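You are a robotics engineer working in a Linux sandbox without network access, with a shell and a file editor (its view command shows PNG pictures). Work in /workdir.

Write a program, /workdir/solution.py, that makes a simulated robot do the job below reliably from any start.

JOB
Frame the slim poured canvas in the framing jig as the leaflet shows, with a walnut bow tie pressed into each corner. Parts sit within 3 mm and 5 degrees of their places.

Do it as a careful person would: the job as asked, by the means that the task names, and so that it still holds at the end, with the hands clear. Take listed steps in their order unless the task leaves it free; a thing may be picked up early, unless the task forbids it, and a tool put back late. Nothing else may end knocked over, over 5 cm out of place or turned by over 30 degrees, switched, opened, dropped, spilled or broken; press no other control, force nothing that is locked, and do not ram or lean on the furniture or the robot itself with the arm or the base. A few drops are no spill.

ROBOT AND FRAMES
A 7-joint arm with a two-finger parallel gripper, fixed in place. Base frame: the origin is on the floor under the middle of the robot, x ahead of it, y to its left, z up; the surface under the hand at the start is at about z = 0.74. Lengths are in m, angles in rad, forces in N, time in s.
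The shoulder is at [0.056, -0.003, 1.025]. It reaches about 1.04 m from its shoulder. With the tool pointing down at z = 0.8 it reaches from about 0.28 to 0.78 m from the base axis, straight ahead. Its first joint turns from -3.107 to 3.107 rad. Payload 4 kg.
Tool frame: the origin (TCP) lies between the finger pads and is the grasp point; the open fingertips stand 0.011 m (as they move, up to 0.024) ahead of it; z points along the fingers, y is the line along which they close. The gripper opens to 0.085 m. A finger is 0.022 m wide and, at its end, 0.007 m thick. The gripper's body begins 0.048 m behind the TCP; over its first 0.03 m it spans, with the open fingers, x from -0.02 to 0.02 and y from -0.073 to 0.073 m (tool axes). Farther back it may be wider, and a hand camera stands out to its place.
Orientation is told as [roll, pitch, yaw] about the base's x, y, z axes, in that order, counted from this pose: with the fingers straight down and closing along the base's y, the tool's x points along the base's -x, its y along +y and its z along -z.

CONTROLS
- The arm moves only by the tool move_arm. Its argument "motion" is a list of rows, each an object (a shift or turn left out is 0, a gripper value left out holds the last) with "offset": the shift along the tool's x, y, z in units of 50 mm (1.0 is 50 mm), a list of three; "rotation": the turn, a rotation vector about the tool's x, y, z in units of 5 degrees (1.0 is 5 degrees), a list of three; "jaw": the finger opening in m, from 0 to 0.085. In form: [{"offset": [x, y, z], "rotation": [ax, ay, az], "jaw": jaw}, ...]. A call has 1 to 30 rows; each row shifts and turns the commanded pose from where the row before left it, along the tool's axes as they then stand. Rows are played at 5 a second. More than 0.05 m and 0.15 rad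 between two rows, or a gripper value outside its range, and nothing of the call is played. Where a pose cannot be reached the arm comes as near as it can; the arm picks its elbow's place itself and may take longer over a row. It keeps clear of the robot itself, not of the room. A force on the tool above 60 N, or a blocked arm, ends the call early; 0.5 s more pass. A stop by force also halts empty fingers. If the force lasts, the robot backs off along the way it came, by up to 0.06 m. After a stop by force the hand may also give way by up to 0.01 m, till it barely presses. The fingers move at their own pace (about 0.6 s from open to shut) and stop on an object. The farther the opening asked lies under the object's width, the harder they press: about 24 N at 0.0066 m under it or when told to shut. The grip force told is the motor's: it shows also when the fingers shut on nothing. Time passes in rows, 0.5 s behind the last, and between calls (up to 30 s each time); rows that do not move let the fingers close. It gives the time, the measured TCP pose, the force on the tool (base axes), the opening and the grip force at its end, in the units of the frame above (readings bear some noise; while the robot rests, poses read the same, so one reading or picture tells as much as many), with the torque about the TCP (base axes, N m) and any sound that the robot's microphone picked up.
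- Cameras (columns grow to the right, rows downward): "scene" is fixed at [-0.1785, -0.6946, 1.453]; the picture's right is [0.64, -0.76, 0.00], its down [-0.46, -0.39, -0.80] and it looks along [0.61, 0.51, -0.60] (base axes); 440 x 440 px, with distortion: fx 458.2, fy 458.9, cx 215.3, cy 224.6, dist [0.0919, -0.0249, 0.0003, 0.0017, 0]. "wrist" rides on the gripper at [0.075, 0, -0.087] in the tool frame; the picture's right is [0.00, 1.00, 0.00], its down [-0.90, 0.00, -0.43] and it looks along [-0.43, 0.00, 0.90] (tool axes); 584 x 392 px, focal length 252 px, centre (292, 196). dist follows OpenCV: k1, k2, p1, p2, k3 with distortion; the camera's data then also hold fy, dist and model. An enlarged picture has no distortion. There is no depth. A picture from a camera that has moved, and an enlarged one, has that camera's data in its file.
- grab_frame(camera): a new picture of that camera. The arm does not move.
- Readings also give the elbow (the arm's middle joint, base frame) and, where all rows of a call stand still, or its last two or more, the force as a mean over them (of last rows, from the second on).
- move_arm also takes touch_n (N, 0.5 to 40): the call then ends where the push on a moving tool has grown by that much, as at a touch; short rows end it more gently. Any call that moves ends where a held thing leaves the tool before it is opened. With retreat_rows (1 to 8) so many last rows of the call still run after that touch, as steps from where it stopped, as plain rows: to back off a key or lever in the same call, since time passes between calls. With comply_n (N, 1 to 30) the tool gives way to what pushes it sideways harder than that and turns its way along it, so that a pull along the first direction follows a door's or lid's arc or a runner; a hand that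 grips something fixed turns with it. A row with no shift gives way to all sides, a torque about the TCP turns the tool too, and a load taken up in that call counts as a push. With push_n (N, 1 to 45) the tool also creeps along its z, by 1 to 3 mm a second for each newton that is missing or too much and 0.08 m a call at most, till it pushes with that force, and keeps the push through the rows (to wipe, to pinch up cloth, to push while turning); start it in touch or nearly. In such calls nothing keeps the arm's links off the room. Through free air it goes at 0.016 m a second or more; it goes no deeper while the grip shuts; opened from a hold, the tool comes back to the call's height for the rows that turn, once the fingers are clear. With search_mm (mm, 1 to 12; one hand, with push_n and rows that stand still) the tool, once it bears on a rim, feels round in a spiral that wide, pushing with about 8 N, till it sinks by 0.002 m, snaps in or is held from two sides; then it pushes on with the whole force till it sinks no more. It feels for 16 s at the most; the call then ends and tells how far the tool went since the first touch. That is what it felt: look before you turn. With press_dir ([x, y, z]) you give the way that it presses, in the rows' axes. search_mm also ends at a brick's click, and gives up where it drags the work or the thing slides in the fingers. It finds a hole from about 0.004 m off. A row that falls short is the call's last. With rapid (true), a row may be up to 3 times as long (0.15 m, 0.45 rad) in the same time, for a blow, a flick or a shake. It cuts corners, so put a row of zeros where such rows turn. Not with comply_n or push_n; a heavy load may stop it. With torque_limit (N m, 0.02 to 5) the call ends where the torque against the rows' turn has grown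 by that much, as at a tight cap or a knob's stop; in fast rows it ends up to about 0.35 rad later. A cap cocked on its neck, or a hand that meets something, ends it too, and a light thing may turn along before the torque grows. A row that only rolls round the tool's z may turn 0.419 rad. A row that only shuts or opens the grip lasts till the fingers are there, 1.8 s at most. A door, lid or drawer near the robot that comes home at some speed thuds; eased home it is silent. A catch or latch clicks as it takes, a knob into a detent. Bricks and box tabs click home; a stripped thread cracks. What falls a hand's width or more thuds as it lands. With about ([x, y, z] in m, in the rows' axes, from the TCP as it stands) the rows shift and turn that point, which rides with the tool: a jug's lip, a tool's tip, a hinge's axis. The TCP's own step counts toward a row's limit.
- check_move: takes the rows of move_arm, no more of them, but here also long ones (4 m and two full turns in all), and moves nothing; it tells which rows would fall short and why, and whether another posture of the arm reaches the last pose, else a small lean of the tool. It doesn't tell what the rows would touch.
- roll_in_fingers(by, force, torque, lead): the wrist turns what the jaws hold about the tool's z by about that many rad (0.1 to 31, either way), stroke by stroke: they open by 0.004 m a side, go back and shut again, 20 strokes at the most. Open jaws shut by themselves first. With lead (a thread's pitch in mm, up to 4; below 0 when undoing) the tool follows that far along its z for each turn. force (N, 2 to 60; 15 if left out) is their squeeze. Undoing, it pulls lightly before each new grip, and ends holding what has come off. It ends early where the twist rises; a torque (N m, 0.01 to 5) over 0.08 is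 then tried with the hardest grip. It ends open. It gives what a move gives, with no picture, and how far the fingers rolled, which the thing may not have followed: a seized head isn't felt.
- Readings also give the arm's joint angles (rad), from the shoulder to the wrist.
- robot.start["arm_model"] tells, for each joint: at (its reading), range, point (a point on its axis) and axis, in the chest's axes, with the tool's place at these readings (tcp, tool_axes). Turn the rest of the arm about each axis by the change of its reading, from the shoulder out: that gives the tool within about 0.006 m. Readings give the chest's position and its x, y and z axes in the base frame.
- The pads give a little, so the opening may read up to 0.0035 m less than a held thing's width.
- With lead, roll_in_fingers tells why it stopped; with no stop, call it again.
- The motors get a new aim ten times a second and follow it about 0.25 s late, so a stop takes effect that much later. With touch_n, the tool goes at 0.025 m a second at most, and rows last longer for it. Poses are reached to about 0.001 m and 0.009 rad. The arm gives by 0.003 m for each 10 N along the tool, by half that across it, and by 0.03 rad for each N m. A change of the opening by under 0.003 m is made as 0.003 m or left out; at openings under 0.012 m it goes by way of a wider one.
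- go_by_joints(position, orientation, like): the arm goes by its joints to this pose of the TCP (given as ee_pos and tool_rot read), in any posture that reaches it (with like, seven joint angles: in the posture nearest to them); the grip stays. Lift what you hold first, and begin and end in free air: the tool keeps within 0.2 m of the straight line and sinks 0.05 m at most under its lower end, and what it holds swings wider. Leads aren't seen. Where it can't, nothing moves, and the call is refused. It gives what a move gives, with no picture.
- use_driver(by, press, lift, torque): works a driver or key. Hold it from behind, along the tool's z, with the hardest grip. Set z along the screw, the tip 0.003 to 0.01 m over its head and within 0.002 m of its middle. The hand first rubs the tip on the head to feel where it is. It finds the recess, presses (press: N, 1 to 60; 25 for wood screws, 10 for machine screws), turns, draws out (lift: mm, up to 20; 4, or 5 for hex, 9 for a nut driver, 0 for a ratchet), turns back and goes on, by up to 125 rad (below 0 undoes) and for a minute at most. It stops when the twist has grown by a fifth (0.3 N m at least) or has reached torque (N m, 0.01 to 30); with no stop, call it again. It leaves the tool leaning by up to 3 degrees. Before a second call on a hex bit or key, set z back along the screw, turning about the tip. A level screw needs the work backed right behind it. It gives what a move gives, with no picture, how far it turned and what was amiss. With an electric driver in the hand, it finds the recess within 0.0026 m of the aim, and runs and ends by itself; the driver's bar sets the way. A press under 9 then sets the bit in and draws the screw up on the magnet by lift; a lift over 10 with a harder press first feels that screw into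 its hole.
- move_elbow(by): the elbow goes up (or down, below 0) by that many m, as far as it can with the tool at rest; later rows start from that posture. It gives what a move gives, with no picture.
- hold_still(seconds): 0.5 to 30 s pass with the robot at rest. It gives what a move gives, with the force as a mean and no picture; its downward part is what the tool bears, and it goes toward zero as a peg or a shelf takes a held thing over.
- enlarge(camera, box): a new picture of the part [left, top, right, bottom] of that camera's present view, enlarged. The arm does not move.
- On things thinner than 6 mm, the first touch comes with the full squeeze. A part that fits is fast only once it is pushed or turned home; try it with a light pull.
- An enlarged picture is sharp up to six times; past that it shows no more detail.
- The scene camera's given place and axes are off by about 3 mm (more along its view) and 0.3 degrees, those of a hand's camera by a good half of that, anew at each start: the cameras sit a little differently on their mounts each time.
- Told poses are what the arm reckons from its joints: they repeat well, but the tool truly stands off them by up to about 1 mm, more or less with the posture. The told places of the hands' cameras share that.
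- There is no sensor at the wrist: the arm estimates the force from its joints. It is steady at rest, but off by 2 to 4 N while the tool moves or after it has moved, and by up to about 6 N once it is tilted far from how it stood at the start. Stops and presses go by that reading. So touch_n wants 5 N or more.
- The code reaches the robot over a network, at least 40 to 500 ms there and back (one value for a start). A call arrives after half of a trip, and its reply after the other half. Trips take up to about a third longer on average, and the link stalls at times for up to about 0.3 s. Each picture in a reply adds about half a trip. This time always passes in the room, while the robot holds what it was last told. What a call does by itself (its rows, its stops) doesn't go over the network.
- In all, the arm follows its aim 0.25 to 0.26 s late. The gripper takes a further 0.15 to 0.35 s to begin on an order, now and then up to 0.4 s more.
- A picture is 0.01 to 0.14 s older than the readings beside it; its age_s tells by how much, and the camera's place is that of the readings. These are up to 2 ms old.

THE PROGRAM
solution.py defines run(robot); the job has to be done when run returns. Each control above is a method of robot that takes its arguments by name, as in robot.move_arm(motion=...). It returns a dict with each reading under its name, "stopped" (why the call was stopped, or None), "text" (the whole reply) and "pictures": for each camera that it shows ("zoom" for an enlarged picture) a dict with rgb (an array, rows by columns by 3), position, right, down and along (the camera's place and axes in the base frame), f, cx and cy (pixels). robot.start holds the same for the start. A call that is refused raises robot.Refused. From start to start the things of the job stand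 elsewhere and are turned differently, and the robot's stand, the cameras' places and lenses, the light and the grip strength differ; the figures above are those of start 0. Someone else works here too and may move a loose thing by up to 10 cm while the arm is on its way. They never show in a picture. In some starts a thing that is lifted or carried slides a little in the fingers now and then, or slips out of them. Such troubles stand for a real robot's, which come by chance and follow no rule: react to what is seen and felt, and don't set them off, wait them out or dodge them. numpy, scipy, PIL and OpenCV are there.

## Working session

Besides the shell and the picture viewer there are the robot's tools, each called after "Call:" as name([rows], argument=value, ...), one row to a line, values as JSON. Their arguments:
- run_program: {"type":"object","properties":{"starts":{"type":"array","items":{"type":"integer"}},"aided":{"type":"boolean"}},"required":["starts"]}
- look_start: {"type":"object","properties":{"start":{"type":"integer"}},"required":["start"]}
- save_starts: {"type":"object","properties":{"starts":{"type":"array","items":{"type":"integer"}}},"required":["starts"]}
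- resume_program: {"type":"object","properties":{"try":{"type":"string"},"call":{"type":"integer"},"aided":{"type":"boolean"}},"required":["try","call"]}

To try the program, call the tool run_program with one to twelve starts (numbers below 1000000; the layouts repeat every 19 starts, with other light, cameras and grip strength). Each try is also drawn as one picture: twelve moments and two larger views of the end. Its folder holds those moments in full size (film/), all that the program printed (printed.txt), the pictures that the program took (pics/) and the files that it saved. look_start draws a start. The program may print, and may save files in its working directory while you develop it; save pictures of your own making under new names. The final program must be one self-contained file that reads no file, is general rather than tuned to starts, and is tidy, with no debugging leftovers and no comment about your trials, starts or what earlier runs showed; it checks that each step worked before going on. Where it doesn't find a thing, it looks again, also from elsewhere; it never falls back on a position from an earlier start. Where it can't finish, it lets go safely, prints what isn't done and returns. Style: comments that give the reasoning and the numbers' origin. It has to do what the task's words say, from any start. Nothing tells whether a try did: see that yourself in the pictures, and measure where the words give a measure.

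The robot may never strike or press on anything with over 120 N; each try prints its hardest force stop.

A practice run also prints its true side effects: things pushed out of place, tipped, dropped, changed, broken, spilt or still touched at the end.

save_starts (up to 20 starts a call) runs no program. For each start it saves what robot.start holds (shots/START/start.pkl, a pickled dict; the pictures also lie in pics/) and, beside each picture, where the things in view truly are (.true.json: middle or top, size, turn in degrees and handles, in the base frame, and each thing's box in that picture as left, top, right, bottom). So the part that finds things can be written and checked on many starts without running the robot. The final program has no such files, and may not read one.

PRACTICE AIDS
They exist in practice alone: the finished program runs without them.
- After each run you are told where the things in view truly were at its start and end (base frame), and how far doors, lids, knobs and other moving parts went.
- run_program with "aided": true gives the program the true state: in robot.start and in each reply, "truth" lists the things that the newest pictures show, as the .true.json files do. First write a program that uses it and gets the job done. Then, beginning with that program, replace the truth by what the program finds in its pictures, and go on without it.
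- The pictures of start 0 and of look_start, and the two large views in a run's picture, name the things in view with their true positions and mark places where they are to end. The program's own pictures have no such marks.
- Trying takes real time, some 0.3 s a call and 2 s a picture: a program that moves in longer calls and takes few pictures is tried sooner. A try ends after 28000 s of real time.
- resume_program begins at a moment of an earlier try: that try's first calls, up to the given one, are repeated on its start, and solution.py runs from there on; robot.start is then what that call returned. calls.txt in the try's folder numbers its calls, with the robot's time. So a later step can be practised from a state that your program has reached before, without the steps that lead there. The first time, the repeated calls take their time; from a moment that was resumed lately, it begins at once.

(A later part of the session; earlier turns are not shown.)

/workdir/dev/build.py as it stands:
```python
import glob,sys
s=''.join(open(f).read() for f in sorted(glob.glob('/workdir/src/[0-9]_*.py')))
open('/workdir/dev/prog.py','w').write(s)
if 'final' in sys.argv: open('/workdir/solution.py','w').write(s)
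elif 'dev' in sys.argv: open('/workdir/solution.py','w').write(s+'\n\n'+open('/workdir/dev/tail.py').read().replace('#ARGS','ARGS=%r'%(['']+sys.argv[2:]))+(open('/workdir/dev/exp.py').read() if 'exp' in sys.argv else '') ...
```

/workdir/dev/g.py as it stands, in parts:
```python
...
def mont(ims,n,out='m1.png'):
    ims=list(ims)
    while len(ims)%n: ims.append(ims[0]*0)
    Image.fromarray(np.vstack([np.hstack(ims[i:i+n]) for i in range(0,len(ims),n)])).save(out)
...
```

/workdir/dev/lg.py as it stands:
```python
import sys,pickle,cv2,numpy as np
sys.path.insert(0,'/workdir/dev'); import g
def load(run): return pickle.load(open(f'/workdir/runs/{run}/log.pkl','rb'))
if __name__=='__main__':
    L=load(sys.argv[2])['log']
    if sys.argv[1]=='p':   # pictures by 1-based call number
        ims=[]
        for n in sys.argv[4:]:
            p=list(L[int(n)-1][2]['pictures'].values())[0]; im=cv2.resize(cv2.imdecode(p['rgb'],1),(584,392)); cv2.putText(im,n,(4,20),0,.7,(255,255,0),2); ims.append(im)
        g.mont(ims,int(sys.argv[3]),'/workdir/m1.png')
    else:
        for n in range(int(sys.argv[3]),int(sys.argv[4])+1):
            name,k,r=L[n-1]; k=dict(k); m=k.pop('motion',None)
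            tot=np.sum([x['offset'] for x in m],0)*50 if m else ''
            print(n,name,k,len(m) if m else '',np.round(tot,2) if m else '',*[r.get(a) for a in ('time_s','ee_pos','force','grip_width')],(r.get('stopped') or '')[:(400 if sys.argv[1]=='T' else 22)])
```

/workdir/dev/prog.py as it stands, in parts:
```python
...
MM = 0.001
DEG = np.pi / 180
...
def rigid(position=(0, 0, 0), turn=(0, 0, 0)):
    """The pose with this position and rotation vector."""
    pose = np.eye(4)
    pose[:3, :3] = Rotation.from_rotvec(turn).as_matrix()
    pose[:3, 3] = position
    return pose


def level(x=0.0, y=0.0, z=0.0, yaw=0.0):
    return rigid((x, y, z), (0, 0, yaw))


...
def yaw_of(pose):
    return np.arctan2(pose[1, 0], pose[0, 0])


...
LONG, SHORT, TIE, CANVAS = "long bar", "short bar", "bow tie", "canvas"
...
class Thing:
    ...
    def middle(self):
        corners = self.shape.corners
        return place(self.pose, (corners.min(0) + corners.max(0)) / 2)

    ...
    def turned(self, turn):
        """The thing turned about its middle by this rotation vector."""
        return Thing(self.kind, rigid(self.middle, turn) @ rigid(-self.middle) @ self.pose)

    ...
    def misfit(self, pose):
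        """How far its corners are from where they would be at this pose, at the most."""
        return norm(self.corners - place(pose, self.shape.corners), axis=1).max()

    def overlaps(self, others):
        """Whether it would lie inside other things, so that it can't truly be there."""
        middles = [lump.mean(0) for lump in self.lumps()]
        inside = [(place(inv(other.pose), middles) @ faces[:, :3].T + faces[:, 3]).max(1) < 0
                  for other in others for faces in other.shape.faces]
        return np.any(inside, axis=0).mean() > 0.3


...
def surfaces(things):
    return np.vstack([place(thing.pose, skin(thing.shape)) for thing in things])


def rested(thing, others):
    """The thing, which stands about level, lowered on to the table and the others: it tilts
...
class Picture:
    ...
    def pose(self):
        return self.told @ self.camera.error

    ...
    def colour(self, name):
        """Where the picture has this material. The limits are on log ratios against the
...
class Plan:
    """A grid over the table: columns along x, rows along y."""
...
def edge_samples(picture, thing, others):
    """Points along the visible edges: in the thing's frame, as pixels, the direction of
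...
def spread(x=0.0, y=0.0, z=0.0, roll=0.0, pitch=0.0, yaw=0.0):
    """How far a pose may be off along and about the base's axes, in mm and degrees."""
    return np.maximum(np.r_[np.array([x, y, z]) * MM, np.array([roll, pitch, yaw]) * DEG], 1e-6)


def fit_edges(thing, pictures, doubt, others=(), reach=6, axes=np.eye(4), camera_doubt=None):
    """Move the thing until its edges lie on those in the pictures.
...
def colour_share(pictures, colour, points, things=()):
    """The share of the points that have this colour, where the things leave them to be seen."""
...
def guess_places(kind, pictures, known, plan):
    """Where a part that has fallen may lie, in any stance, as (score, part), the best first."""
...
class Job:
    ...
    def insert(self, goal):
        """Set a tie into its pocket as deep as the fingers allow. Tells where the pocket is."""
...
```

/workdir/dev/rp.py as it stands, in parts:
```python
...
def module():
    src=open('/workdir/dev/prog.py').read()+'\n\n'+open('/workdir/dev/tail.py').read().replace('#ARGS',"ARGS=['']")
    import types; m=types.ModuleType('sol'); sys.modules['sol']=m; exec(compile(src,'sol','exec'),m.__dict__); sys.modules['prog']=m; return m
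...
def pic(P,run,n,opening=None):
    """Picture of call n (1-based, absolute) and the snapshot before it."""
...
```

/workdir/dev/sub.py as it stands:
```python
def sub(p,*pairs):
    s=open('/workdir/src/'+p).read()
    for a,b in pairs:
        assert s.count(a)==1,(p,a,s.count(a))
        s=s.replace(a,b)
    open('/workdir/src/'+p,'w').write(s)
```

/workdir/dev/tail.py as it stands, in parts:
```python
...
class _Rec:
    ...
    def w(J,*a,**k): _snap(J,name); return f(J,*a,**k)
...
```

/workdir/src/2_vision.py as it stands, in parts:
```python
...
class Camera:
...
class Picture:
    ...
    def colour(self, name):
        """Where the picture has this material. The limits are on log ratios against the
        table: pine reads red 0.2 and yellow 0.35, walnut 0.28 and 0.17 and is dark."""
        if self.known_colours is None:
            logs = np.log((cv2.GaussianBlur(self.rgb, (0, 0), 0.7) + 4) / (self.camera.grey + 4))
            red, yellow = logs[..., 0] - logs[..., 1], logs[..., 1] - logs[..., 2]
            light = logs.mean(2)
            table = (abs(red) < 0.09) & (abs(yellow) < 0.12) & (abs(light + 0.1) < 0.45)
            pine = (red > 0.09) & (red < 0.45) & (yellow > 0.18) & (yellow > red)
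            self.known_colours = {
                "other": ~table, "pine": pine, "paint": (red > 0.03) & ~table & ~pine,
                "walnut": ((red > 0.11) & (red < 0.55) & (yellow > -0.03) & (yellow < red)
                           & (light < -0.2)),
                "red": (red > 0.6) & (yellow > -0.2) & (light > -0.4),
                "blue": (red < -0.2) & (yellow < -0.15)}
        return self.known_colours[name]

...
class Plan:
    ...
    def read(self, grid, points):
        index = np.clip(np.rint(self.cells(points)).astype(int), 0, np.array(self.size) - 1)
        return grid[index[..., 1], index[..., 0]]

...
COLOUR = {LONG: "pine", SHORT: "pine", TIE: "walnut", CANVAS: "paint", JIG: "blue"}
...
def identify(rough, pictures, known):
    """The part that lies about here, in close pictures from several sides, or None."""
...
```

View /workdir/m1.png

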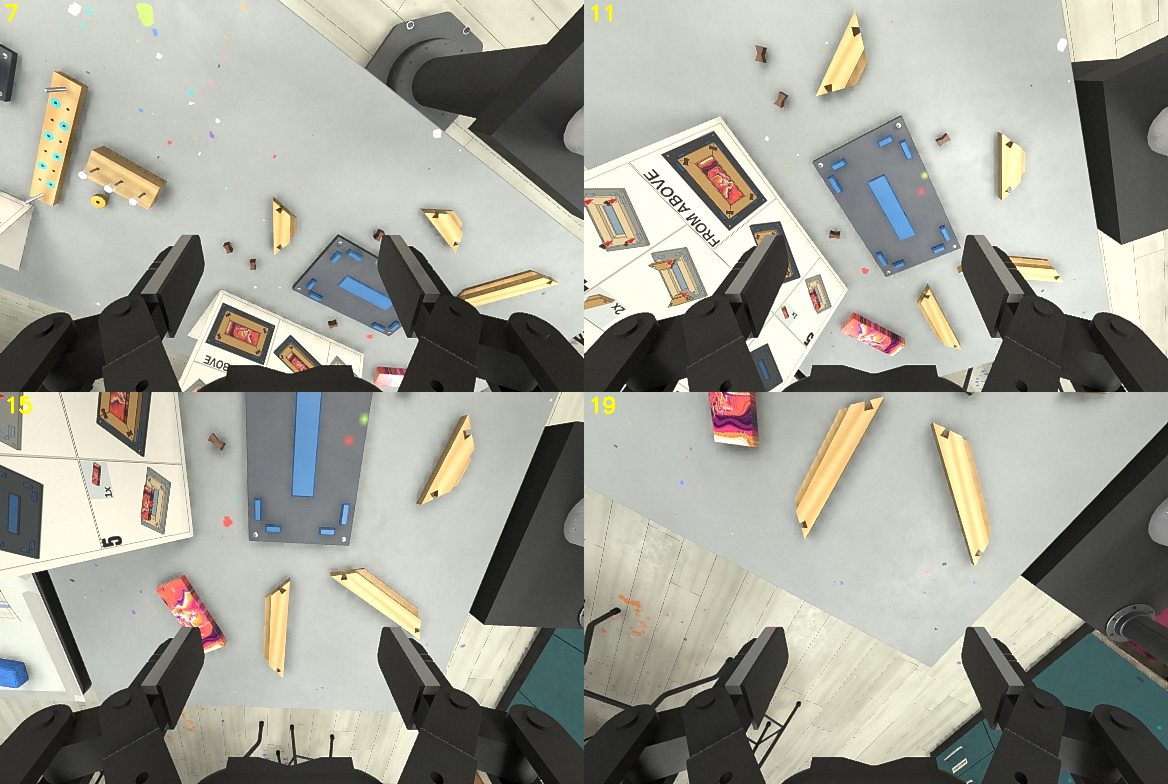

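Call:
save_starts(starts=[100,101,102,103,104,105,106,107,108,109,110,111,112,113,114,115,116,117,118,119])

```text
shots/100: start.pkl, pics/000_scene.true.json, pics/000_wrist.true.json
shots/101: start.pkl, pics/000_scene.true.json, pics/000_wrist.true.json
shots/102: start.pkl, pics/000_scene.true.json, pics/000_wrist.true.json
shots/103: start.pkl, pics/000_scene.true.json, pics/000_wrist.true.json
shots/104: start.pkl, pics/000_scene.true.json, pics/000_wrist.true.json
shots/105: start.pkl, pics/000_scene.true.json, pics/000_wrist.true.json
shots/106: start.pkl, pics/000_scene.true.json, pics/000_wrist.true.json
shots/107: start.pkl, pics/000_scene.true.json, pics/000_wrist.true.json
shots/108: start.pkl, pics/000_scene.true.json, pics/000_wrist.true.json
shots/109: start.pkl, pics/000_scene.true.json, pics/000_wrist.true.json
shots/110: start.pkl, pics/000_scene.true.json, pics/000_wrist.true.json
shots/111: start.pkl, pics/000_scene.true.json, pics/000_wrist.true.json
shots/112: start.pkl, pics/000_scene.true.json, pics/000_wrist.true.json
shots/113: start.pkl, pics/000_scene.true.json, pics/000_wrist.true.json
shots/114: start.pkl, pics/000_scene.true.json, pics/000_wrist.true.json
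shots/115: start.pkl, pics/000_scene.true.json, pics/000_wrist.true.json
shots/116: start.pkl, pics/000_scene.true.json, pics/000_wrist.true.json
shots/117: start.pkl, pics/000_scene.true.json, pics/000_wrist.true.json
shots/118: start.pkl, pics/000_scene.true.json, pics/000_wrist.true.json
shots/119: start.pkl, pics/000_scene.true.json, pics/000_wrist.true.json
```

Call:
save_starts(starts=[120,121,122,123,124,125,126,127,128,129,130,131,132,133,134,135,136,137,138,139])

```text
shots/120: start.pkl, pics/000_scene.true.json, pics/000_wrist.true.json
shots/121: start.pkl, pics/000_scene.true.json, pics/000_wrist.true.json
shots/122: start.pkl, pics/000_scene.true.json, pics/000_wrist.true.json
shots/123: start.pkl, pics/000_scene.true.json, pics/000_wrist.true.json
shots/124: start.pkl, pics/000_scene.true.json, pics/000_wrist.true.json
shots/125: start.pkl, pics/000_scene.true.json, pics/000_wrist.true.json
shots/126: start.pkl, pics/000_scene.true.json, pics/000_wrist.true.json
shots/127: start.pkl, pics/000_scene.true.json, pics/000_wrist.true.json
shots/128: start.pkl, pics/000_scene.true.json, pics/000_wrist.true.json
shots/129: start.pkl, pics/000_scene.true.json, pics/000_wrist.true.json
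shots/130: start.pkl, pics/000_scene.true.json, pics/000_wrist.true.json
shots/131: start.pkl, pics/000_scene.true.json, pics/000_wrist.true.json
shots/132: start.pkl, pics/000_scene.true.json, pics/000_wrist.true.json
shots/133: start.pkl, pics/000_scene.true.json, pics/000_wrist.true.json
shots/134: start.pkl, pics/000_scene.true.json, pics/000_wrist.true.json
shots/135: start.pkl, pics/000_scene.true.json, pics/000_wrist.true.json
shots/136: start.pkl, pics/000_scene.true.json, pics/000_wrist.true.json
shots/137: start.pkl, pics/000_scene.true.json, pics/000_wrist.true.json
shots/138: start.pkl, pics/000_scene.true.json, pics/000_wrist.true.json
shots/139: start.pkl, pics/000_scene.true.json, pics/000_wrist.true.json
```

Call:
save_starts(starts=[140,141,142,143,144,145,146,147,148,149,150,151,152,153,154,155,156,157,158,159])

```text
shots/140: start.pkl, pics/000_scene.true.json, pics/000_wrist.true.json
shots/141: start.pkl, pics/000_scene.true.json, pics/000_wrist.true.json
shots/142: start.pkl, pics/000_scene.true.json, pics/000_wrist.true.json
shots/143: start.pkl, pics/000_scene.true.json, pics/000_wrist.true.json
shots/144: start.pkl, pics/000_scene.true.json, pics/000_wrist.true.json
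shots/145: start.pkl, pics/000_scene.true.json, pics/000_wrist.true.json
shots/146: start.pkl, pics/000_scene.true.json, pics/000_wrist.true.json
shots/147: start.pkl, pics/000_scene.true.json, pics/000_wrist.true.json
shots/148: start.pkl, pics/000_scene.true.json, pics/000_wrist.true.json
shots/149: start.pkl, pics/000_scene.true.json, pics/000_wrist.true.json
shots/150: start.pkl, pics/000_scene.true.json, pics/000_wrist.true.json
shots/151: start.pkl, pics/000_scene.true.json, pics/000_wrist.true.json
shots/152: start.pkl, pics/000_scene.true.json, pics/000_wrist.true.json
shots/153: start.pkl, pics/000_scene.true.json, pics/000_wrist.true.json
shots/154: start.pkl, pics/000_scene.true.json, pics/000_wrist.true.json
shots/155: start.pkl, pics/000_scene.true.json, pics/000_wrist.true.json
shots/156: start.pkl, pics/000_scene.true.json, pics/000_wrist.true.json
shots/157: start.pkl, pics/000_scene.true.json, pics/000_wrist.true.json
shots/158: start.pkl, pics/000_scene.true.json, pics/000_wrist.true.json
shots/159: start.pkl, pics/000_scene.true.json, pics/000_wrist.true.json
```

Call:
save_starts(starts=[160,161,162,163,164,165,166,167,168,169,170,171,172,173,174,175,176,177,178,179])

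```text
shots/160: start.pkl, pics/000_scene.true.json, pics/000_wrist.true.json
shots/161: start.pkl, pics/000_scene.true.json, pics/000_wrist.true.json
shots/162: start.pkl, pics/000_scene.true.json, pics/000_wrist.true.json
shots/163: start.pkl, pics/000_scene.true.json, pics/000_wrist.true.json
shots/164: start.pkl, pics/000_scene.true.json, pics/000_wrist.true.json
shots/165: start.pkl, pics/000_scene.true.json, pics/000_wrist.true.json
shots/166: start.pkl, pics/000_scene.true.json, pics/000_wrist.true.json
shots/167: start.pkl, pics/000_scene.true.json, pics/000_wrist.true.json
shots/168: start.pkl, pics/000_scene.true.json, pics/000_wrist.true.json
shots/169: start.pkl, pics/000_scene.true.json, pics/000_wrist.true.json
shots/170: start.pkl, pics/000_scene.true.json, pics/000_wrist.true.json
shots/171: start.pkl, pics/000_scene.true.json, pics/000_wrist.true.json
shots/172: start.pkl, pics/000_scene.true.json, pics/000_wrist.true.json
shots/173: start.pkl, pics/000_scene.true.json, pics/000_wrist.true.json
shots/174: start.pkl, pics/000_scene.true.json, pics/000_wrist.true.json
shots/175: start.pkl, pics/000_scene.true.json, pics/000_wrist.true.json
shots/176: start.pkl, pics/000_scene.true.json, pics/000_wrist.true.json
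shots/177: start.pkl, pics/000_scene.true.json, pics/000_wrist.true.json
shots/178: start.pkl, pics/000_scene.true.json, pics/000_wrist.true.json
shots/179: start.pkl, pics/000_scene.true.json, pics/000_wrist.true.json
```

```bash
cd /workdir && cat > dev/t_starts.py <<'E'
import pickle,glob,numpy as np,cv2,json
np.set_printoptions(precision=2,suppress=True,linewidth=170)
rows=[]
for f in sorted(glob.glob('shots/*/start.pkl'),key=lambda f:int(f.split('/')[1])):
    s=pickle.load(open(f,'rb')); n=int(f.split('/')[1]); w=s['pictures']['wrist']; im=np.array(w['rgb']).astype('f4')
    reg=im[:220:2,150:430:2].reshape(-1,3); sat=np.ptp(np.log(reg+4),axis=1); reg=reg[(sat<0.3)&(reg.mean(1)>60)]
    grey=np.median(reg,0); hp=im[:220,150:430,1]-cv2.GaussianBlur(im[:220,150:430,1],(0,0),1.5)
    gx=np.abs(np.diff(cv2.GaussianBlur(im[...,1],(0,0),.3),axis=1))[240:300]; sharp=np.percentile(gx.max(1),70)/grey[1]
    rows.append((n,grey,1.48*np.median(abs(hp)),sharp,np.array(s['joint angles']),w['f'],np.array(s['ee_pos'])))
print('bright'); [print(r[0],r[0]%19,r[1]) for r in sorted(rows,key=lambda r:-r[1].max())[:8]]
print('dark'); [print(r[0],r[0]%19,r[1]) for r in sorted(rows,key=lambda r:r[1].mean())[:5]]
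print('cast'); [print(r[0],r[0]%19,r[1]) for r in (lambda a:a[:3]+a[-3:])(sorted(rows,key=lambda r:r[1][0]/r[1][2]))]
print('grain',[(r[0],round(float(r[2]),1)) for r in sorted(rows,key=lambda r:-r[2])[:8]],np.median([r[2] for r in rows]))
print('blur',[(r[0],round(float(r[3]),2)) for r in sorted(rows,key=lambda r:r[3])[:8]],np.median([r[3] for r in rows]))
print('f',min(r[5] for r in rows),max(r[5] for r in rows))
print('posture'); [print(r[0],r[0]%19,r[4],r[6]) for r in rows if abs(r[4][2])>1.3 or r[4][1]<0.1 or abs(r[4][0])>1.5 or r[4][3]<0]
print(np.min([r[6] for r in rows],0),np.max([r[6] for r in rows],0))
E
python dev/t_starts.py
```

```text
bright
14 14 [191. 196. 199.]
128 14 [188. 199. 193.]
178 7 [188. 192. 184.]
165 13 [177. 189. 189.]
151 18 [181. 188. 182.]
135 2 [179. 185. 183.]
138 5 [172. 180. 185.]
134 1 [178. 184. 182.]
dark
160 8 [101. 109. 107.]
131 17 [118. 114. 108.]
105 10 [118. 119. 113.]
12 12 [119. 122. 122.]
17 17 [121. 125. 117.]
cast
174 3 [121. 136. 146.]
162 10 [142. 151. 158.]
154 2 [157. 170. 173.]
0 0 [148. 142. 130.]
179 8 [166. 158. 143.]
18 18 [153. 147. 130.]
grain [(18, 2.6), (7, 2.5), (0, 2.5), (159, 2.5), (164, 2.5), (149, 2.5), (157, 2.4), (116, 2.4)] 1.447774
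blur [(175, 0.29), (134, 0.3), (125, 0.31), (123, 0.32), (14, 0.32), (114, 0.34), (126, 0.34), (130, 0.34)] 0.53393066
f 251.7 251.7
posture
121 7 [ 2.21 -0.81  1.48  1.51  0.81  1.68  2.48] [ 0.49 -0.04  1.05]
175 4 [-0.78  0.83 -1.62  1.39  0.84  1.73  2.45] [ 0.5  -0.02  1.06]
[ 0.24 -0.44  0.98] [0.54 0.39 1.09]
```

```bash
cd /workdir && cat runs/025_start26/notes.txt | grep -v -E "halves|held|laid|settled|in jig" | cut -c1-170 | awk '$1>640' | head -90
```

```text
642 look short bar 0.87 262 [-0.13 -0.19 -0.01]
643 grip 31.90 [0.53 0.03 -0.64 0.29 0.29 -0.02]
654 look bow tie 0.98 0.69 337 [-0.10 -1.07 -2.77]
657 look bow tie 0.98 0.55 462 [0.44 -0.06 -0.02]
658 grip 19.90 [0.37 0.16 0.54 -0.57 0.17 0.07]
665   peck 0.20 [-0.03 -0.29] -5.58 [0.30 0.50 -0.30]
669   press 25 -0.62 [-6.50 0.20 18.60]
672 MOVE bow tie 1 [605.00 -395.69 747.00] -> [497.55 18.77] skew 0.00 lean 0.00 cost 0.00
678 look bow tie 0.97 0.62 335 [0.31 -0.52 1.69]
681 look bow tie 0.99 0.44 449 [0.03 0.01 0.02]
682 grip 19.90 [0.15 0.04 0.64 0.40 0.00 0.20]
690   peck 0.20 [0.21 -0.04] -5.94 [0.50 0.80 -1.50]
694   press 25 -0.12 [-1.40 1.10 0.70]
697 MOVE bow tie 3 [671.58 -77.91 747.00] -> [497.09 -179.23] skew 0.00 lean 0.00 cost 0.00
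701 look bow tie 0.94 0.65 335 [-0.36 -0.40 -0.79]
704 look bow tie 0.98 0.54 451 [-0.04 -0.03 -0.06]
705 grip 19.90 [0.42 0.63 -1.46 -0.00 -0.11 -0.28]
709 SURPRISE a part has slipped from the fingers
731 survey 14369 c[0.741 0.211]
737 guess 0.51
743 examine bow tie [501.82 -180.34 777.00] nothing
743 guess 0.15
749 examine bow tie [500.00 -180.00 777.00] nothing
755 SURPRISE a bow tie was not found
776 survey 14028 c[0.741 0.212]
782 guess 0.17
788 examine bow tie [501.82 -180.34 777.00] nothing
788 guess -0.11
794 examine bow tie [500.00 -180.00 777.00] nothing
800 SURPRISE a bow tie was not found
821 survey 13544 c[0.742 0.211]
827 guess -0.12
833 examine bow tie [501.82 -180.34 777.00] nothing
833 guess -0.38
839 examine bow tie [500.00 -180.00 780.00] nothing
845 SURPRISE a bow tie was not found
866 survey 15837 c[0.741 0.212]
872 guess -0.47
878 examine bow tie [501.82 -178.84 777.00] nothing
878 guess -0.73
884 examine bow tie [500.00 -180.00 777.00] nothing
890 SURPRISE a bow tie was not found
911 survey 13481 c[0.741 0.211]
917 guess -0.73
923 examine bow tie [501.82 -178.84 777.00] nothing
923 guess -1.03
929 examine bow tie [500.00 -180.00 777.00] nothing
935 SURPRISE a bow tie was not found
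956 survey 13648 c[0.742 0.211]
962 guess -1.04
968 examine bow tie [501.82 -180.34 777.00] nothing
968 guess -1.29
974 examine bow tie [500.00 -180.00 780.00] nothing
980 SURPRISE a bow tie was not found
1001 survey 9179 c[0.741 0.211]
1007 guess -1.25
1013 examine bow tie [501.82 -180.34 777.00] nothing
1013 guess -1.65
1019 examine bow tie [500.00 -182.00 777.00] nothing
1025 SURPRISE a bow tie was not found
1046 survey 10118 c[0.741 0.212]
1052 guess -1.57
1058 examine bow tie [501.82 -180.34 777.00] nothing
1058 guess -1.93
1064 examine bow tie [500.00 -180.00 777.00] nothing
1070 SURPRISE a bow tie was not found
1091 survey 12143 c[0.742 0.212]
1097 guess -1.88
1103 examine bow tie [501.82 -180.34 777.00] nothing
1103 guess -2.16
1109 examine bow tie [502.00 -180.00 777.00] nothing
1115 SURPRISE a bow tie was not found
1136 survey 17478 c[0.741 0.211]
1142 guess -2.23
1148 examine bow tie [501.82 -178.84 777.00] nothing
1148 guess -2.55
1154 examine bow tie [502.00 -184.00 780.00] nothing
1160 SURPRISE a bow tie was not found
1181 survey 13180 c[0.741 0.212]
1187 guess -2.53
1193 examine bow tie [501.82 -180.34 777.00] nothing
1193 guess -2.86
1199 examine bow tie [500.00 -180.00 780.00] nothing
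1205 SURPRISE a bow tie was not found
1226 survey 18046 c[0.742 0.212]
1232 guess -2.78
1238 examine bow tie [501.82 -180.34 777.00] nothing
1238 guess -3.06
1244 examine bow tie [500.00 -180.00 780.00] nothing
1250 SURPRISE a bow tie was not found
```

```bash
cd /workdir && python dev/lg.py t 025_start26 705 711 | cut -c1-170; python dev/lg.py p 025_start26 2 707 739 741 743
```

```text
705 move_arm {} 1 [0. 0. 0.] 1443.2 [0.6729, -0.0778, 0.7732] [-0.8, 0.9, -1.5] 0.0199 
706 move_arm {} 3 [  0.  -0. -50.] 1444.5 [0.6723, -0.0775, 0.8226] [-0.6, 1.0, -1.0] 0.0199 
707 move_arm {} 8 [-189.78  -71.42   -3.31] 1446.9 [0.4966, -0.1794, 0.8263] [0.1, 0.4, -0.1] 0.0199 
708 enlarge {'camera': 'wrist', 'box': [238, 186, 345, 258]}   None None None None 
709 move_arm {} 3 [-0.89  0.46 20.51] 1449.2 [0.4984, -0.1807, 0.8078] [-0.6, -0.9, -0.5] 0.0 stopped in row 3: the 
710 move_arm {} 1 [ 0. -0. -0.] 1450.8 [0.4984, -0.1806, 0.8081] [-0.6, -0.3, 0.2] 0.012 
711 move_arm {} 3 [ -0.05   0.05 -17.2 ] 1452.1 [0.4983, -0.1806, 0.8248] [0.2, 1.0, -1.3] 0.012 Traceback (most recent call last):
  File "/workdir/dev/lg.py", line 9, in <module>
    p=list(L[int(n)-1][2]['pictures'].values())[0]; im=cv2.resize(cv2.imdecode(p['rgb'],1),(584,392)); cv2.putText(im,n,(4,20),0,.7,(255,255,0),2); ims.append(im)
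      ~~~~~~~~~~~~~~~~~~~~~~~~~~~~~~~~~~~~~~~~~^^^
IndexError: list index out of range
```

View /workdir/m1.png

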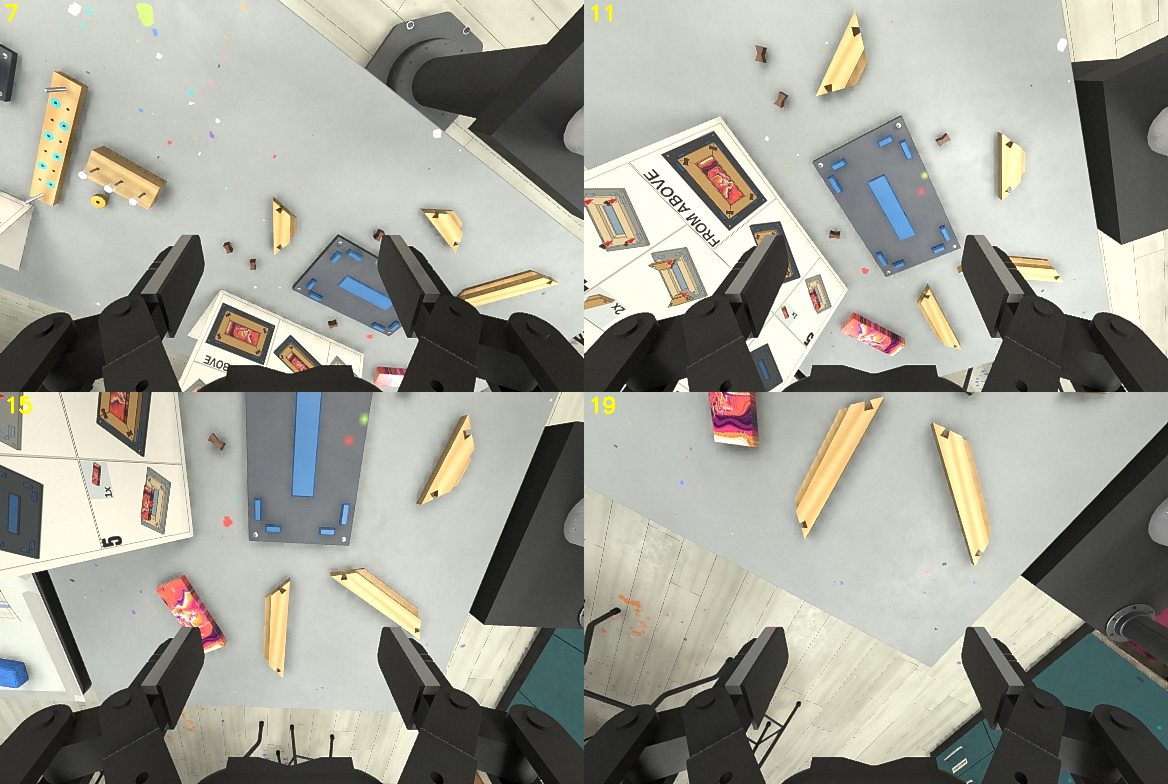

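```bash
cd /workdir && python dev/lg.py p 025_start26 2 708 739 741 743; cat dev/t_id4.py
```

```text
import sys,re,time; sys.path.insert(0,'dev')
import rp,lg,g,numpy as np,pickle
P=rp.module(); globals().update({k:v for k,v in vars(P).items() if not k.startswith('_')})
for run in sys.argv[1:]:
  D=lg.load(run); base=D['snap'][1] if D.get('snap') else 0; L=D['log']; cnt=0
  for l in open(f'runs/{run}/notes.txt'):
    if ' examine ' not in l or cnt>13: continue
    cnt+=1
    n=int(l.split()[0]); kind=l.split('examine ')[1].split(' [')[0]; mid=np.array(l.split('[')[1].split(']')[0].split(),float)*MM
    ns=[i for i in range(n-9,n+1) if L[i-base-1][0] in ('enlarge','grab_frame')][-3:]
    pics=[rp.pic(P,run,i)[0] for i in ns]; s=rp.pic(P,run,ns[0])[1]; known=[Thing(*s['jig'])]+[Thing(*x) for x in s['fitted'].values()]
    rough=Thing(kind,np.eye(4)); rough=Thing(kind,rigid(mid-rough.middle))
    t0=time.time(); t=identify(rough,pics,known)
    if t is None: print(n,kind,mid,'none'); continue
    f=fit_edges(t,pics,spread(),known,reach=2)
    sh=[]
    for p in pics:
        m=p.outline([t])*p.clear*(1-p.outline([]))>0; sh.append(p.colour(COLOUR[kind])[m].mean() if m.any() else -1)
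    print(n,kind,(t.middle*1e3).round(1),'support %.2f'%f.support,f.seen,'colour',np.round(sh,2),round(colour_share(pics,COLOUR[kind],surfaces([t]),[t,*known]),2),'rest %.1f'%(t.misfit(rested(t,known).pose)*1e3),'%.1fs'%(time.time()-t0))
```

View /workdir/m1.png

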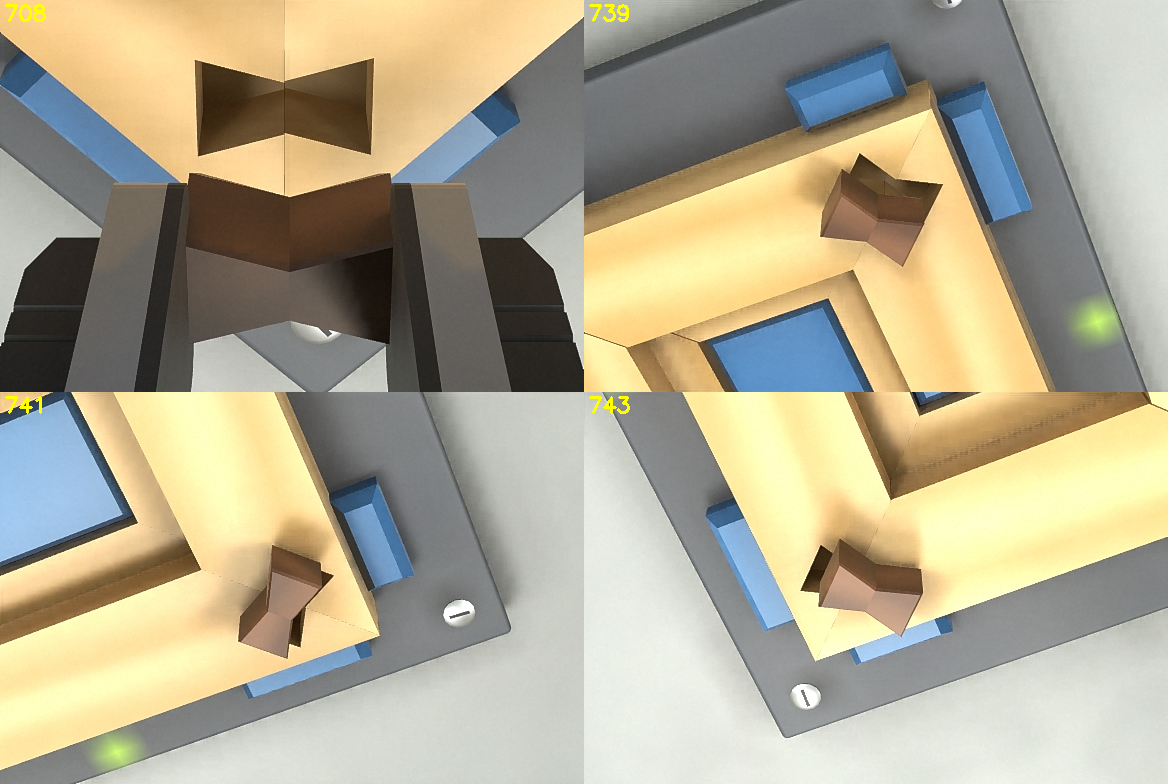

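```bash
cd /workdir && cat > dev/t_id5.py <<'E'
import sys,re,time; sys.path.insert(0,'dev')
import rp,lg,g,numpy as np,pickle
np.set_printoptions(precision=2,suppress=True,linewidth=170)
P=rp.module(); P.note=lambda *a:0; globals().update({k:v for k,v in vars(P).items() if not k.startswith('_')})
run='025_start26'; pics=[rp.pic(P,run,i)[0] for i in (739,741,743)]; s=rp.pic(P,run,739)[1]; known=[Thing(*s['jig'])]+[Thing(*x) for x in s['fitted'].values()]
rough=Thing(TIE,level(.5018,-.1803,.770))
radius=.045; plan=Plan(rough.middle[:2]-radius,rough.middle[:2]+radius,radius/80)
G=guess_places(TIE,pics,known,plan)
for sc,t in G[:8]: print(round(sc,2),t.middle*1e3,t.pose[2,:3],round(yaw_of(t.pose)/DEG))
rng=np.random.default_rng(0); R=[]; t0=time.time()
for i in range(120):
    t=G[i%3][1].turned(rng.normal(size=3)*.3)
    f=fit_edges(t,pics,spread(4,4,4,15,15,15),known,16); R.append((f.support,f))
print(time.time()-t0)
R.sort(key=lambda r:-r[0])
for s_,f in R[:10]:
    t=Thing(TIE,f.pose); print(round(s_,2),t.middle*1e3,f.pose[2,:3],round(yaw_of(f.pose)/DEG),t.overlaps(known),colour_share(pics,'walnut',surfaces([t]),[t,*known]))
ims=[]
t=Thing(TIE,R[0][1].pose)
for p in pics:
    im=p.rgb.astype(np.uint8).copy()
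    for q in edge_samples(p,t,known)[1]: cv2.circle(im,tuple(np.rint(q).astype(int)),1,(0,255,255),-1)
    ims+=[im,np.dstack([p.colour('walnut')*255,p.colour('pine')*120,p.colour('pine')*0]).astype(np.uint8)]
g.mont(ims,2,'/workdir/m1.png')
E
python dev/t_id5.py
```

```text
0.53 [ 501.8  -178.05  777.  ] [0. 0. 1.] 135
0.43 [ 504.61 -180.3   780.  ] [-1.  0.  0.] 135
0.42 [ 501.8  -178.05  776.  ] [0. 1. 0.] 135
0.27 [ 505.74 -167.92  759.  ] [0. 0. 1.] 135
0.27 [ 484.93 -170.74  747.  ] [0. 0. 1.] 135
0.26 [ 491.11 -173.55  759.  ] [0. 0. 1.] 135
0.25 [ 504.61 -170.74  765.  ] [0. 0. 1.] 135
0.25 [ 496.18 -172.42  780.  ] [-1.  0.  0.] 120
17.90157675743103
0.95 [ 502.05 -178.47  777.59] [0.01 0.   1.  ] 135 False 0.5040431266846361
0.95 [ 502.05 -178.47  777.59] [ 0.01 -0.    1.  ] 135 False 0.5040431266846361
0.95 [ 502.05 -178.47  777.59] [0.01 0.   1.  ] 135 False 0.5013477088948787
0.95 [ 502.05 -178.47  777.59] [ 0.01 -0.    1.  ] 135 False 0.5040431266846361
0.95 [ 502.05 -178.47  777.59] [0.01 0.   1.  ] 135 False 0.5040431266846361
0.95 [ 502.05 -178.47  777.59] [0.01 0.   1.  ] 135 False 0.5040431266846361
0.95 [ 502.05 -178.47  777.59] [ 0.01 -0.    1.  ] 135 False 0.5013477088948787
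0.95 [ 502.05 -178.47  777.59] [ 0.01 -0.    1.  ] 135 False 0.5040431266846361
0.95 [ 502.05 -178.47  777.59] [0.01 0.   1.  ] 135 False 0.5013477088948787
0.95 [ 502.05 -178.47  777.59] [0.01 0.   1.  ] 135 False 0.5040431266846361
```

View /workdir/m1.png

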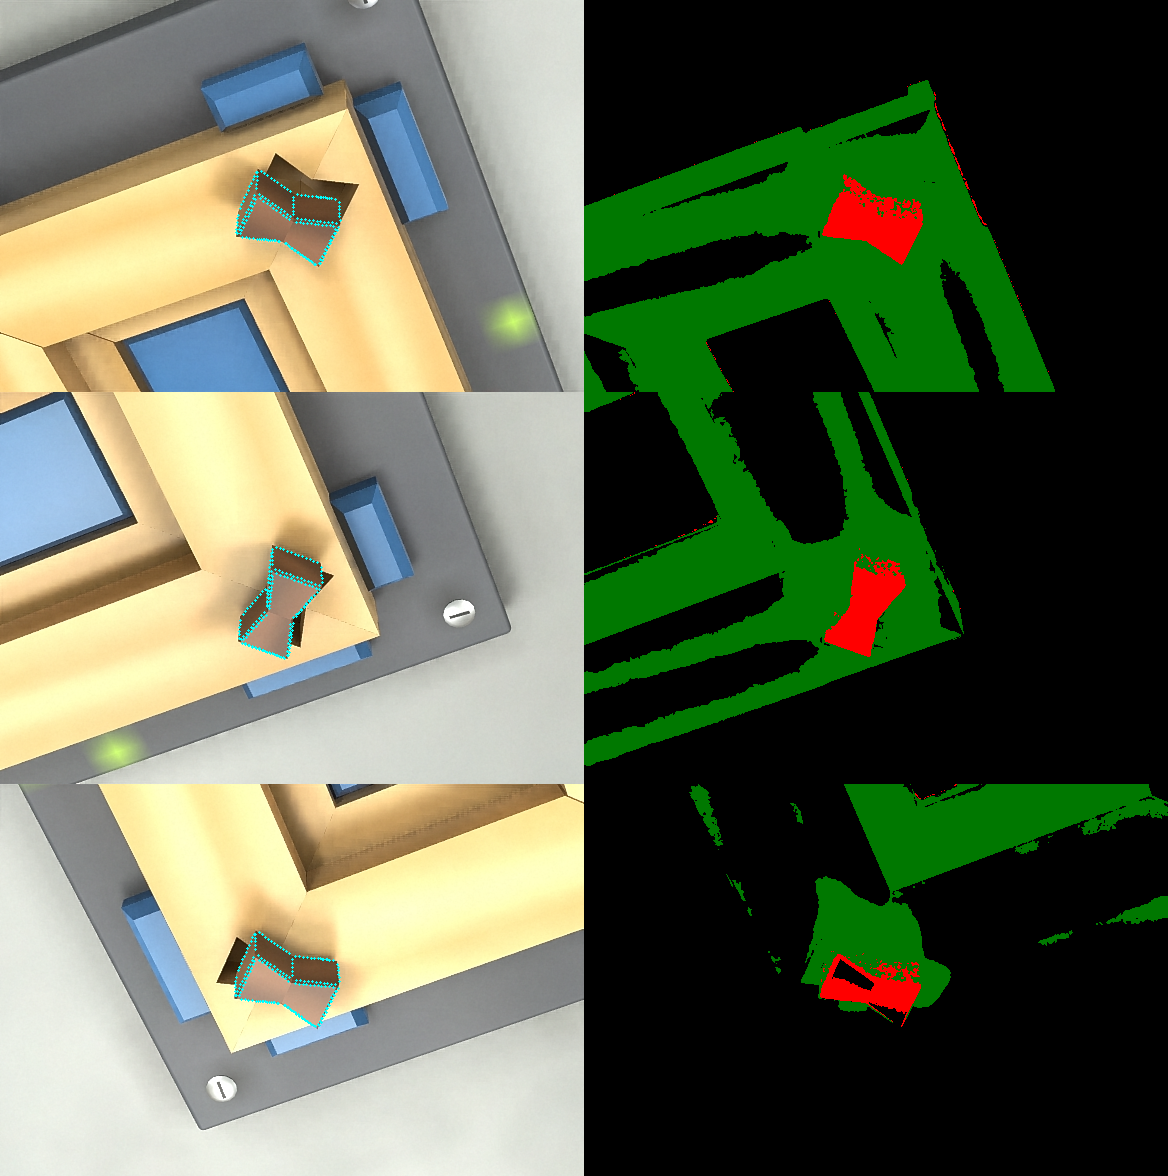

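```bash
cd /workdir
python - <<'E'
exec(open('dev/sub.py').read())
sub('2_vision.py',('''            logs = np.log((cv2.GaussianBlur(self.rgb, (0, 0), 0.7) + 4) / (self.camera.grey + 4))
''','''            rgb = cv2.GaussianBlur(self.rgb, (0, 0), 0.7)
            logs = np.log((rgb + 4) / (self.camera.grey + 4))
'''),('''            pine = (red > 0.09) & (red < 0.45) & (yellow > 0.18) & (yellow > red)
''','''            # In bright light pine's red is clipped, and then its green too.
            pine = (((red > 0.09) | (rgb[..., 0] > 240)) & (red < 0.45) & (yellow > red)
                    & (yellow > np.where(rgb[..., 1] > 245, 0.09, 0.18)))
'''))
E
python dev/build.py; cat > dev/t_id6.py <<'E'
import sys,re,time,os; sys.path.insert(0,'dev')
import rp,lg,g,numpy as np,pickle,functools
lg.load=functools.lru_cache(2)(lg.load)
P=rp.module(); P.note=lambda *a:0; globals().update({k:v for k,v in vars(P).items() if not k.startswith('_')})
cases=[]
for run in sorted(os.listdir('runs')):
  if run[:3] not in sys.argv[1:] or not os.path.exists(f'runs/{run}/snaps.pkl'): continue
  D=lg.load(run); base=D['snap'][1] if D.get('snap') else 0; L=D['log']; seen=[]
  for l in open(f'runs/{run}/notes.txt'):
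    if ' examine ' not in l: continue
    n=int(l.split()[0]); kind=l.split('examine ')[1].split(' [')[0]; mid=np.array(l.split('[')[1].split(']')[0].split(),float)*MM
    if sum(k==kind and norm(m-mid)<.02 for k,m in seen)>=2: continue
    seen.append((kind,mid))
    ns=[i for i in range(n-9,n+1) if i>base and L[i-base-1][0] in ('enlarge','grab_frame')][-3:]
    s=rp.pic(P,run,ns[0])[1]; shots=[]
    for i in ns:
        op=[r['grip_width'] for _,_,r in L[:i-base] if r.get('grip_width') is not None][-1]
        shots.append((list(L[i-base-1][2]['pictures'].values())[0],op))
    cases.append(dict(run=run,n=n,kind=kind,mid=mid,shots=shots,camera=s['camera'],known=[s['jig']]+list(s['fitted'].values())))
pickle.dump(cases,open('dev/idcases.pkl','wb')); print(len(cases))
E
time python dev/t_id6.py 019 020 021 022 023 024 025; cat > dev/t_id7.py <<'E'
import sys,re,time,os; sys.path.insert(0,'dev')
import rp,lg,g,numpy as np,pickle,cv2
P=rp.module(); P.note=lambda *a:0; globals().update({k:v for k,v in vars(P).items() if not k.startswith('_')})
cases=pickle.load(open('dev/idcases.pkl','rb'))[int(sys.argv[1])::int(sys.argv[2])]
fe=P.fit_edges
for c in cases:
    cam=Camera(*c['camera']); pics=[Picture({**s,'rgb':cv2.imdecode(s['rgb'],1)},cam,op) for s,op in c['shots']]; known=[Thing(*x) for x in c['known']]; kind=c['kind']
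    rough=Thing(kind,np.eye(4)); rough=Thing(kind,rigid(c['mid']-rough.middle)); F=[]
    def rec(*a,**k): f=fe(*a,**k); F.append(f); return f
    P.fit_edges=rec; t0=time.time(); t=identify(rough,pics,known); dt=time.time()-t0
    F=[f for f in sorted(F,key=lambda f:-f.support) if f.support>0.3 and not Thing(kind,f.pose).overlaps(known)]
    if not F: print(c['run'],c['n'],kind,(c['mid']*1e3).round(),'no fits'); continue
    b=Thing(kind,F[0].pose)
    print(c['run'],c['n'],kind,(b.middle*1e3).round(),'sup %.2f col %.2f rest %.1f'%(F[0].support,colour_share(pics,COLOUR[kind],surfaces([b]),[b,*known]),b.misfit(rested(b,known).pose)*1e3),F[0].seen,'->',None if t is None else round(norm(t.middle-b.middle)*1e3),'%.0fs'%dt,flush=True)
E
(OMP_NUM_THREADS=1 python dev/t_id7.py 0 2 > /tmp/a0 & OMP_NUM_THREADS=1 python dev/t_id7.py 1 2 > /tmp/a1; wait); sort -k3,4 -k1,1 /tmp/a0 /tmp/a1 | sed 's/_start/_/'
```

```text
68
020_4 1031 bow tie [ 818. -798.  763.] sup 0.57 col 0.41 rest 13.4 228 -> None 5s
020_4 1693 bow tie [ 821. -815.  745.] sup 0.48 col 0.40 rest 0.8 228 -> None 5s
020_4 399 bow tie [514. 172. 747.] no fits
020_4 432 bow tie [517. 156. 762.] no fits
020_4 438 bow tie [ 900. -774.  747.] no fits
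020_4 438 bow tie [523. 131. 780.] no fits
020_4 443 bow tie [ 852. -787.  746.] sup 0.42 col 0.43 rest 2.8 241 -> None 6s
020_4 450 bow tie [514. 174. 750.] no fits
020_4 517 bow tie [519. 156. 762.] no fits
020_4 523 bow tie [ 876. -798.  747.] no fits
020_4 523 bow tie [526. 132. 777.] no fits
020_4 528 bow tie [ 812. -824.  750.] sup 0.52 col 0.37 rest 1.3 153 -> None 5s
020_4 533 bow tie [ 819. -791.  745.] sup 0.50 col 0.29 rest 7.2 248 -> None 6s
020_4 551 bow tie [468. -32. 747.] no fits
020_4 643 bow tie [ 810. -788.  777.] sup 0.54 col 0.65 rest 31.5 181 -> 0 5s
020_4 691 bow tie [515. 172. 747.] sup 0.97 col 0.77 rest 0.4 498 -> 1 8s
020_4 858 bow tie [515. 171. 747.] sup 0.88 col 0.73 rest 0.5 505 -> 1 8s
022_3 1045 bow tie [ 628. -691.  747.] sup 0.90 col 0.76 rest 0.0 436 -> 0 2s
022_3 356 bow tie [757. 596. 747.] no fits
022_3 531 bow tie [744. 586. 759.] no fits
022_3 538 bow tie [ 622. -674.  747.] sup 0.84 col 0.69 rest 0.0 404 -> 0 2s
022_3 631 bow tie [734. 568. 777.] no fits
022_3 638 bow tie [ 622. -674.  747.] sup 0.84 col 0.74 rest 0.0 439 -> 0 2s
022_3 775 bow tie [ 622. -675.  747.] sup 0.92 col 0.67 rest 0.2 439 -> 0 3s
023_15 172 bow tie [ 574. -252.  747.] no fits
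023_3 421 bow tie [ 417. -265.  747.] sup 0.86 col 0.74 rest 0.0 524 -> 0 3s
023_3 477 bow tie [ 417. -265.  747.] sup 0.82 col 0.72 rest 0.2 525 -> 0 3s
025_22 444 bow tie [716. 644. 768.] no fits
025_22 622 bow tie [731. 665. 747.] no fits
025_23 281 bow tie [ 541. -284.  746.] sup 0.86 col 0.78 rest 0.1 509 -> 0 3s
025_24 186 bow tie [ 792. -470.  747.] sup 0.97 col 0.74 rest 0.2 436 -> 0 3s
025_26 1289 bow tie [684. 276. 750.] no fits
025_26 1295 bow tie [714. 294. 747.] no fits
025_26 743 bow tie [ 502. -178.  778.] sup 0.95 col 0.50 rest 0.7 553 -> None 6s
025_26 749 bow tie [ 502. -178.  778.] sup 0.90 col 0.44 rest 0.7 556 -> None 7s
025_29 277 bow tie [ 616. -346.  747.] no fits
019_7 356 canvas [616.  49. 775.] sup 0.95 col 0.98 rest 4.9 374 -> 0 3s
023_16 266 canvas [677. 220. 751.] sup 0.96 col 0.93 rest 2.3 361 -> 0 3s
025_24 277 canvas [695. 164. 750.] sup 0.99 col 0.95 rest 0.0 429 -> 0 3s
022_9 88 long bar [632. -29. 764.] sup 0.96 col 0.90 rest 1.3 667 -> 1 3s
023_17 35 long bar [522. 426. 749.] sup 0.98 col 0.93 rest 0.0 622 -> 0 3s
023_3 116 long bar [ 585. -183.  761.] sup 0.96 col 0.94 rest 1.0 566 -> 0 3s
025_22 36 long bar [311. 152. 750.] sup 0.99 col 0.91 rest 1.4 609 -> 1 3s
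025_24 35 long bar [332.  34. 749.] sup 0.97 col 0.91 rest 0.5 646 -> 0 3s
025_26 147 long bar [394. 152. 749.] sup 0.73 col 0.75 rest 0.0 304 -> 0 2s
025_26 153 long bar [ 552. -732.  741.] sup 0.73 col 0.59 rest 15.8 529 -> 0 3s
025_26 159 long bar [ 546. -737.  749.] sup 0.61 col 0.72 rest 4.7 573 -> 0 3s
025_26 192 long bar [ 551. -732.  741.] sup 0.63 col 0.60 rest 14.5 555 -> 0 3s
025_26 231 long bar [ 541. -730.  747.] sup 0.72 col 0.62 rest 14.0 488 -> 0 3s
025_26 270 long bar [ 547. -731.  749.] sup 0.69 col 0.69 rest 3.7 687 -> 0 4s
025_26 315 long bar [ 548. -732.  746.] sup 0.66 col 0.69 rest 5.2 619 -> 0 3s
025_26 348 long bar [451. 112. 752.] sup 0.55 col 0.47 rest 8.1 284 -> 34 2s
025_26 354 long bar [381. 151. 760.] sup 0.69 col 0.91 rest 17.3 246 -> 0 2s
025_26 362 long bar [376. 163. 750.] sup 0.99 col 0.87 rest 0.8 626 -> 1 3s
025_26 39 long bar [ 550. -732.  742.] sup 0.71 col 0.58 rest 14.8 556 -> 0 3s
025_26 395 long bar [417. 129. 759.] sup 0.61 col 0.69 rest 8.8 239 -> 0 2s
025_26 401 long bar [376. 164. 750.] sup 1.00 col 0.89 rest 1.5 490 -> 1 3s
025_26 415 long bar [442. 156. 749.] sup 0.99 col 0.88 rest 0.4 690 -> 0 2s
025_26 45 long bar [ 549. -732.  756.] sup 0.65 col 0.70 rest 10.0 567 -> 0 3s
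025_26 87 long bar [384. 160. 751.] sup 0.93 col 0.85 rest 2.2 394 -> 0 3s
025_26 94 long bar [ 551. -732.  741.] sup 0.71 col 0.57 rest 16.8 501 -> 0 3s
025_27 35 long bar [596. 215. 750.] sup 0.99 col 0.92 rest 0.8 322 -> 1 3s
025_28 355 long bar [554. -30. 761.] sup 0.97 col 0.96 rest 28.0 361 -> 0 4s
025_26 470 short bar [320. -62. 749.] sup 0.97 col 0.88 rest 0.3 309 -> 0 2s
025_26 476 short bar [ 499. -325.  750.] sup 0.93 col 0.90 rest 1.0 310 -> 1 2s
025_26 524 short bar [ 516. -284.  749.] sup 1.00 col 0.88 rest 0.3 318 -> 0 2s
025_26 530 short bar [320. -62. 749.] sup 0.98 col 0.88 rest 0.3 306 -> 0 2s
025_29 118 short bar [ 452. -172.  753.] sup 0.98 col 0.92 rest 1.3 360 -> 0 3s
real	0m2.987s
user	0m2.226s
sys	0m0.895s
```

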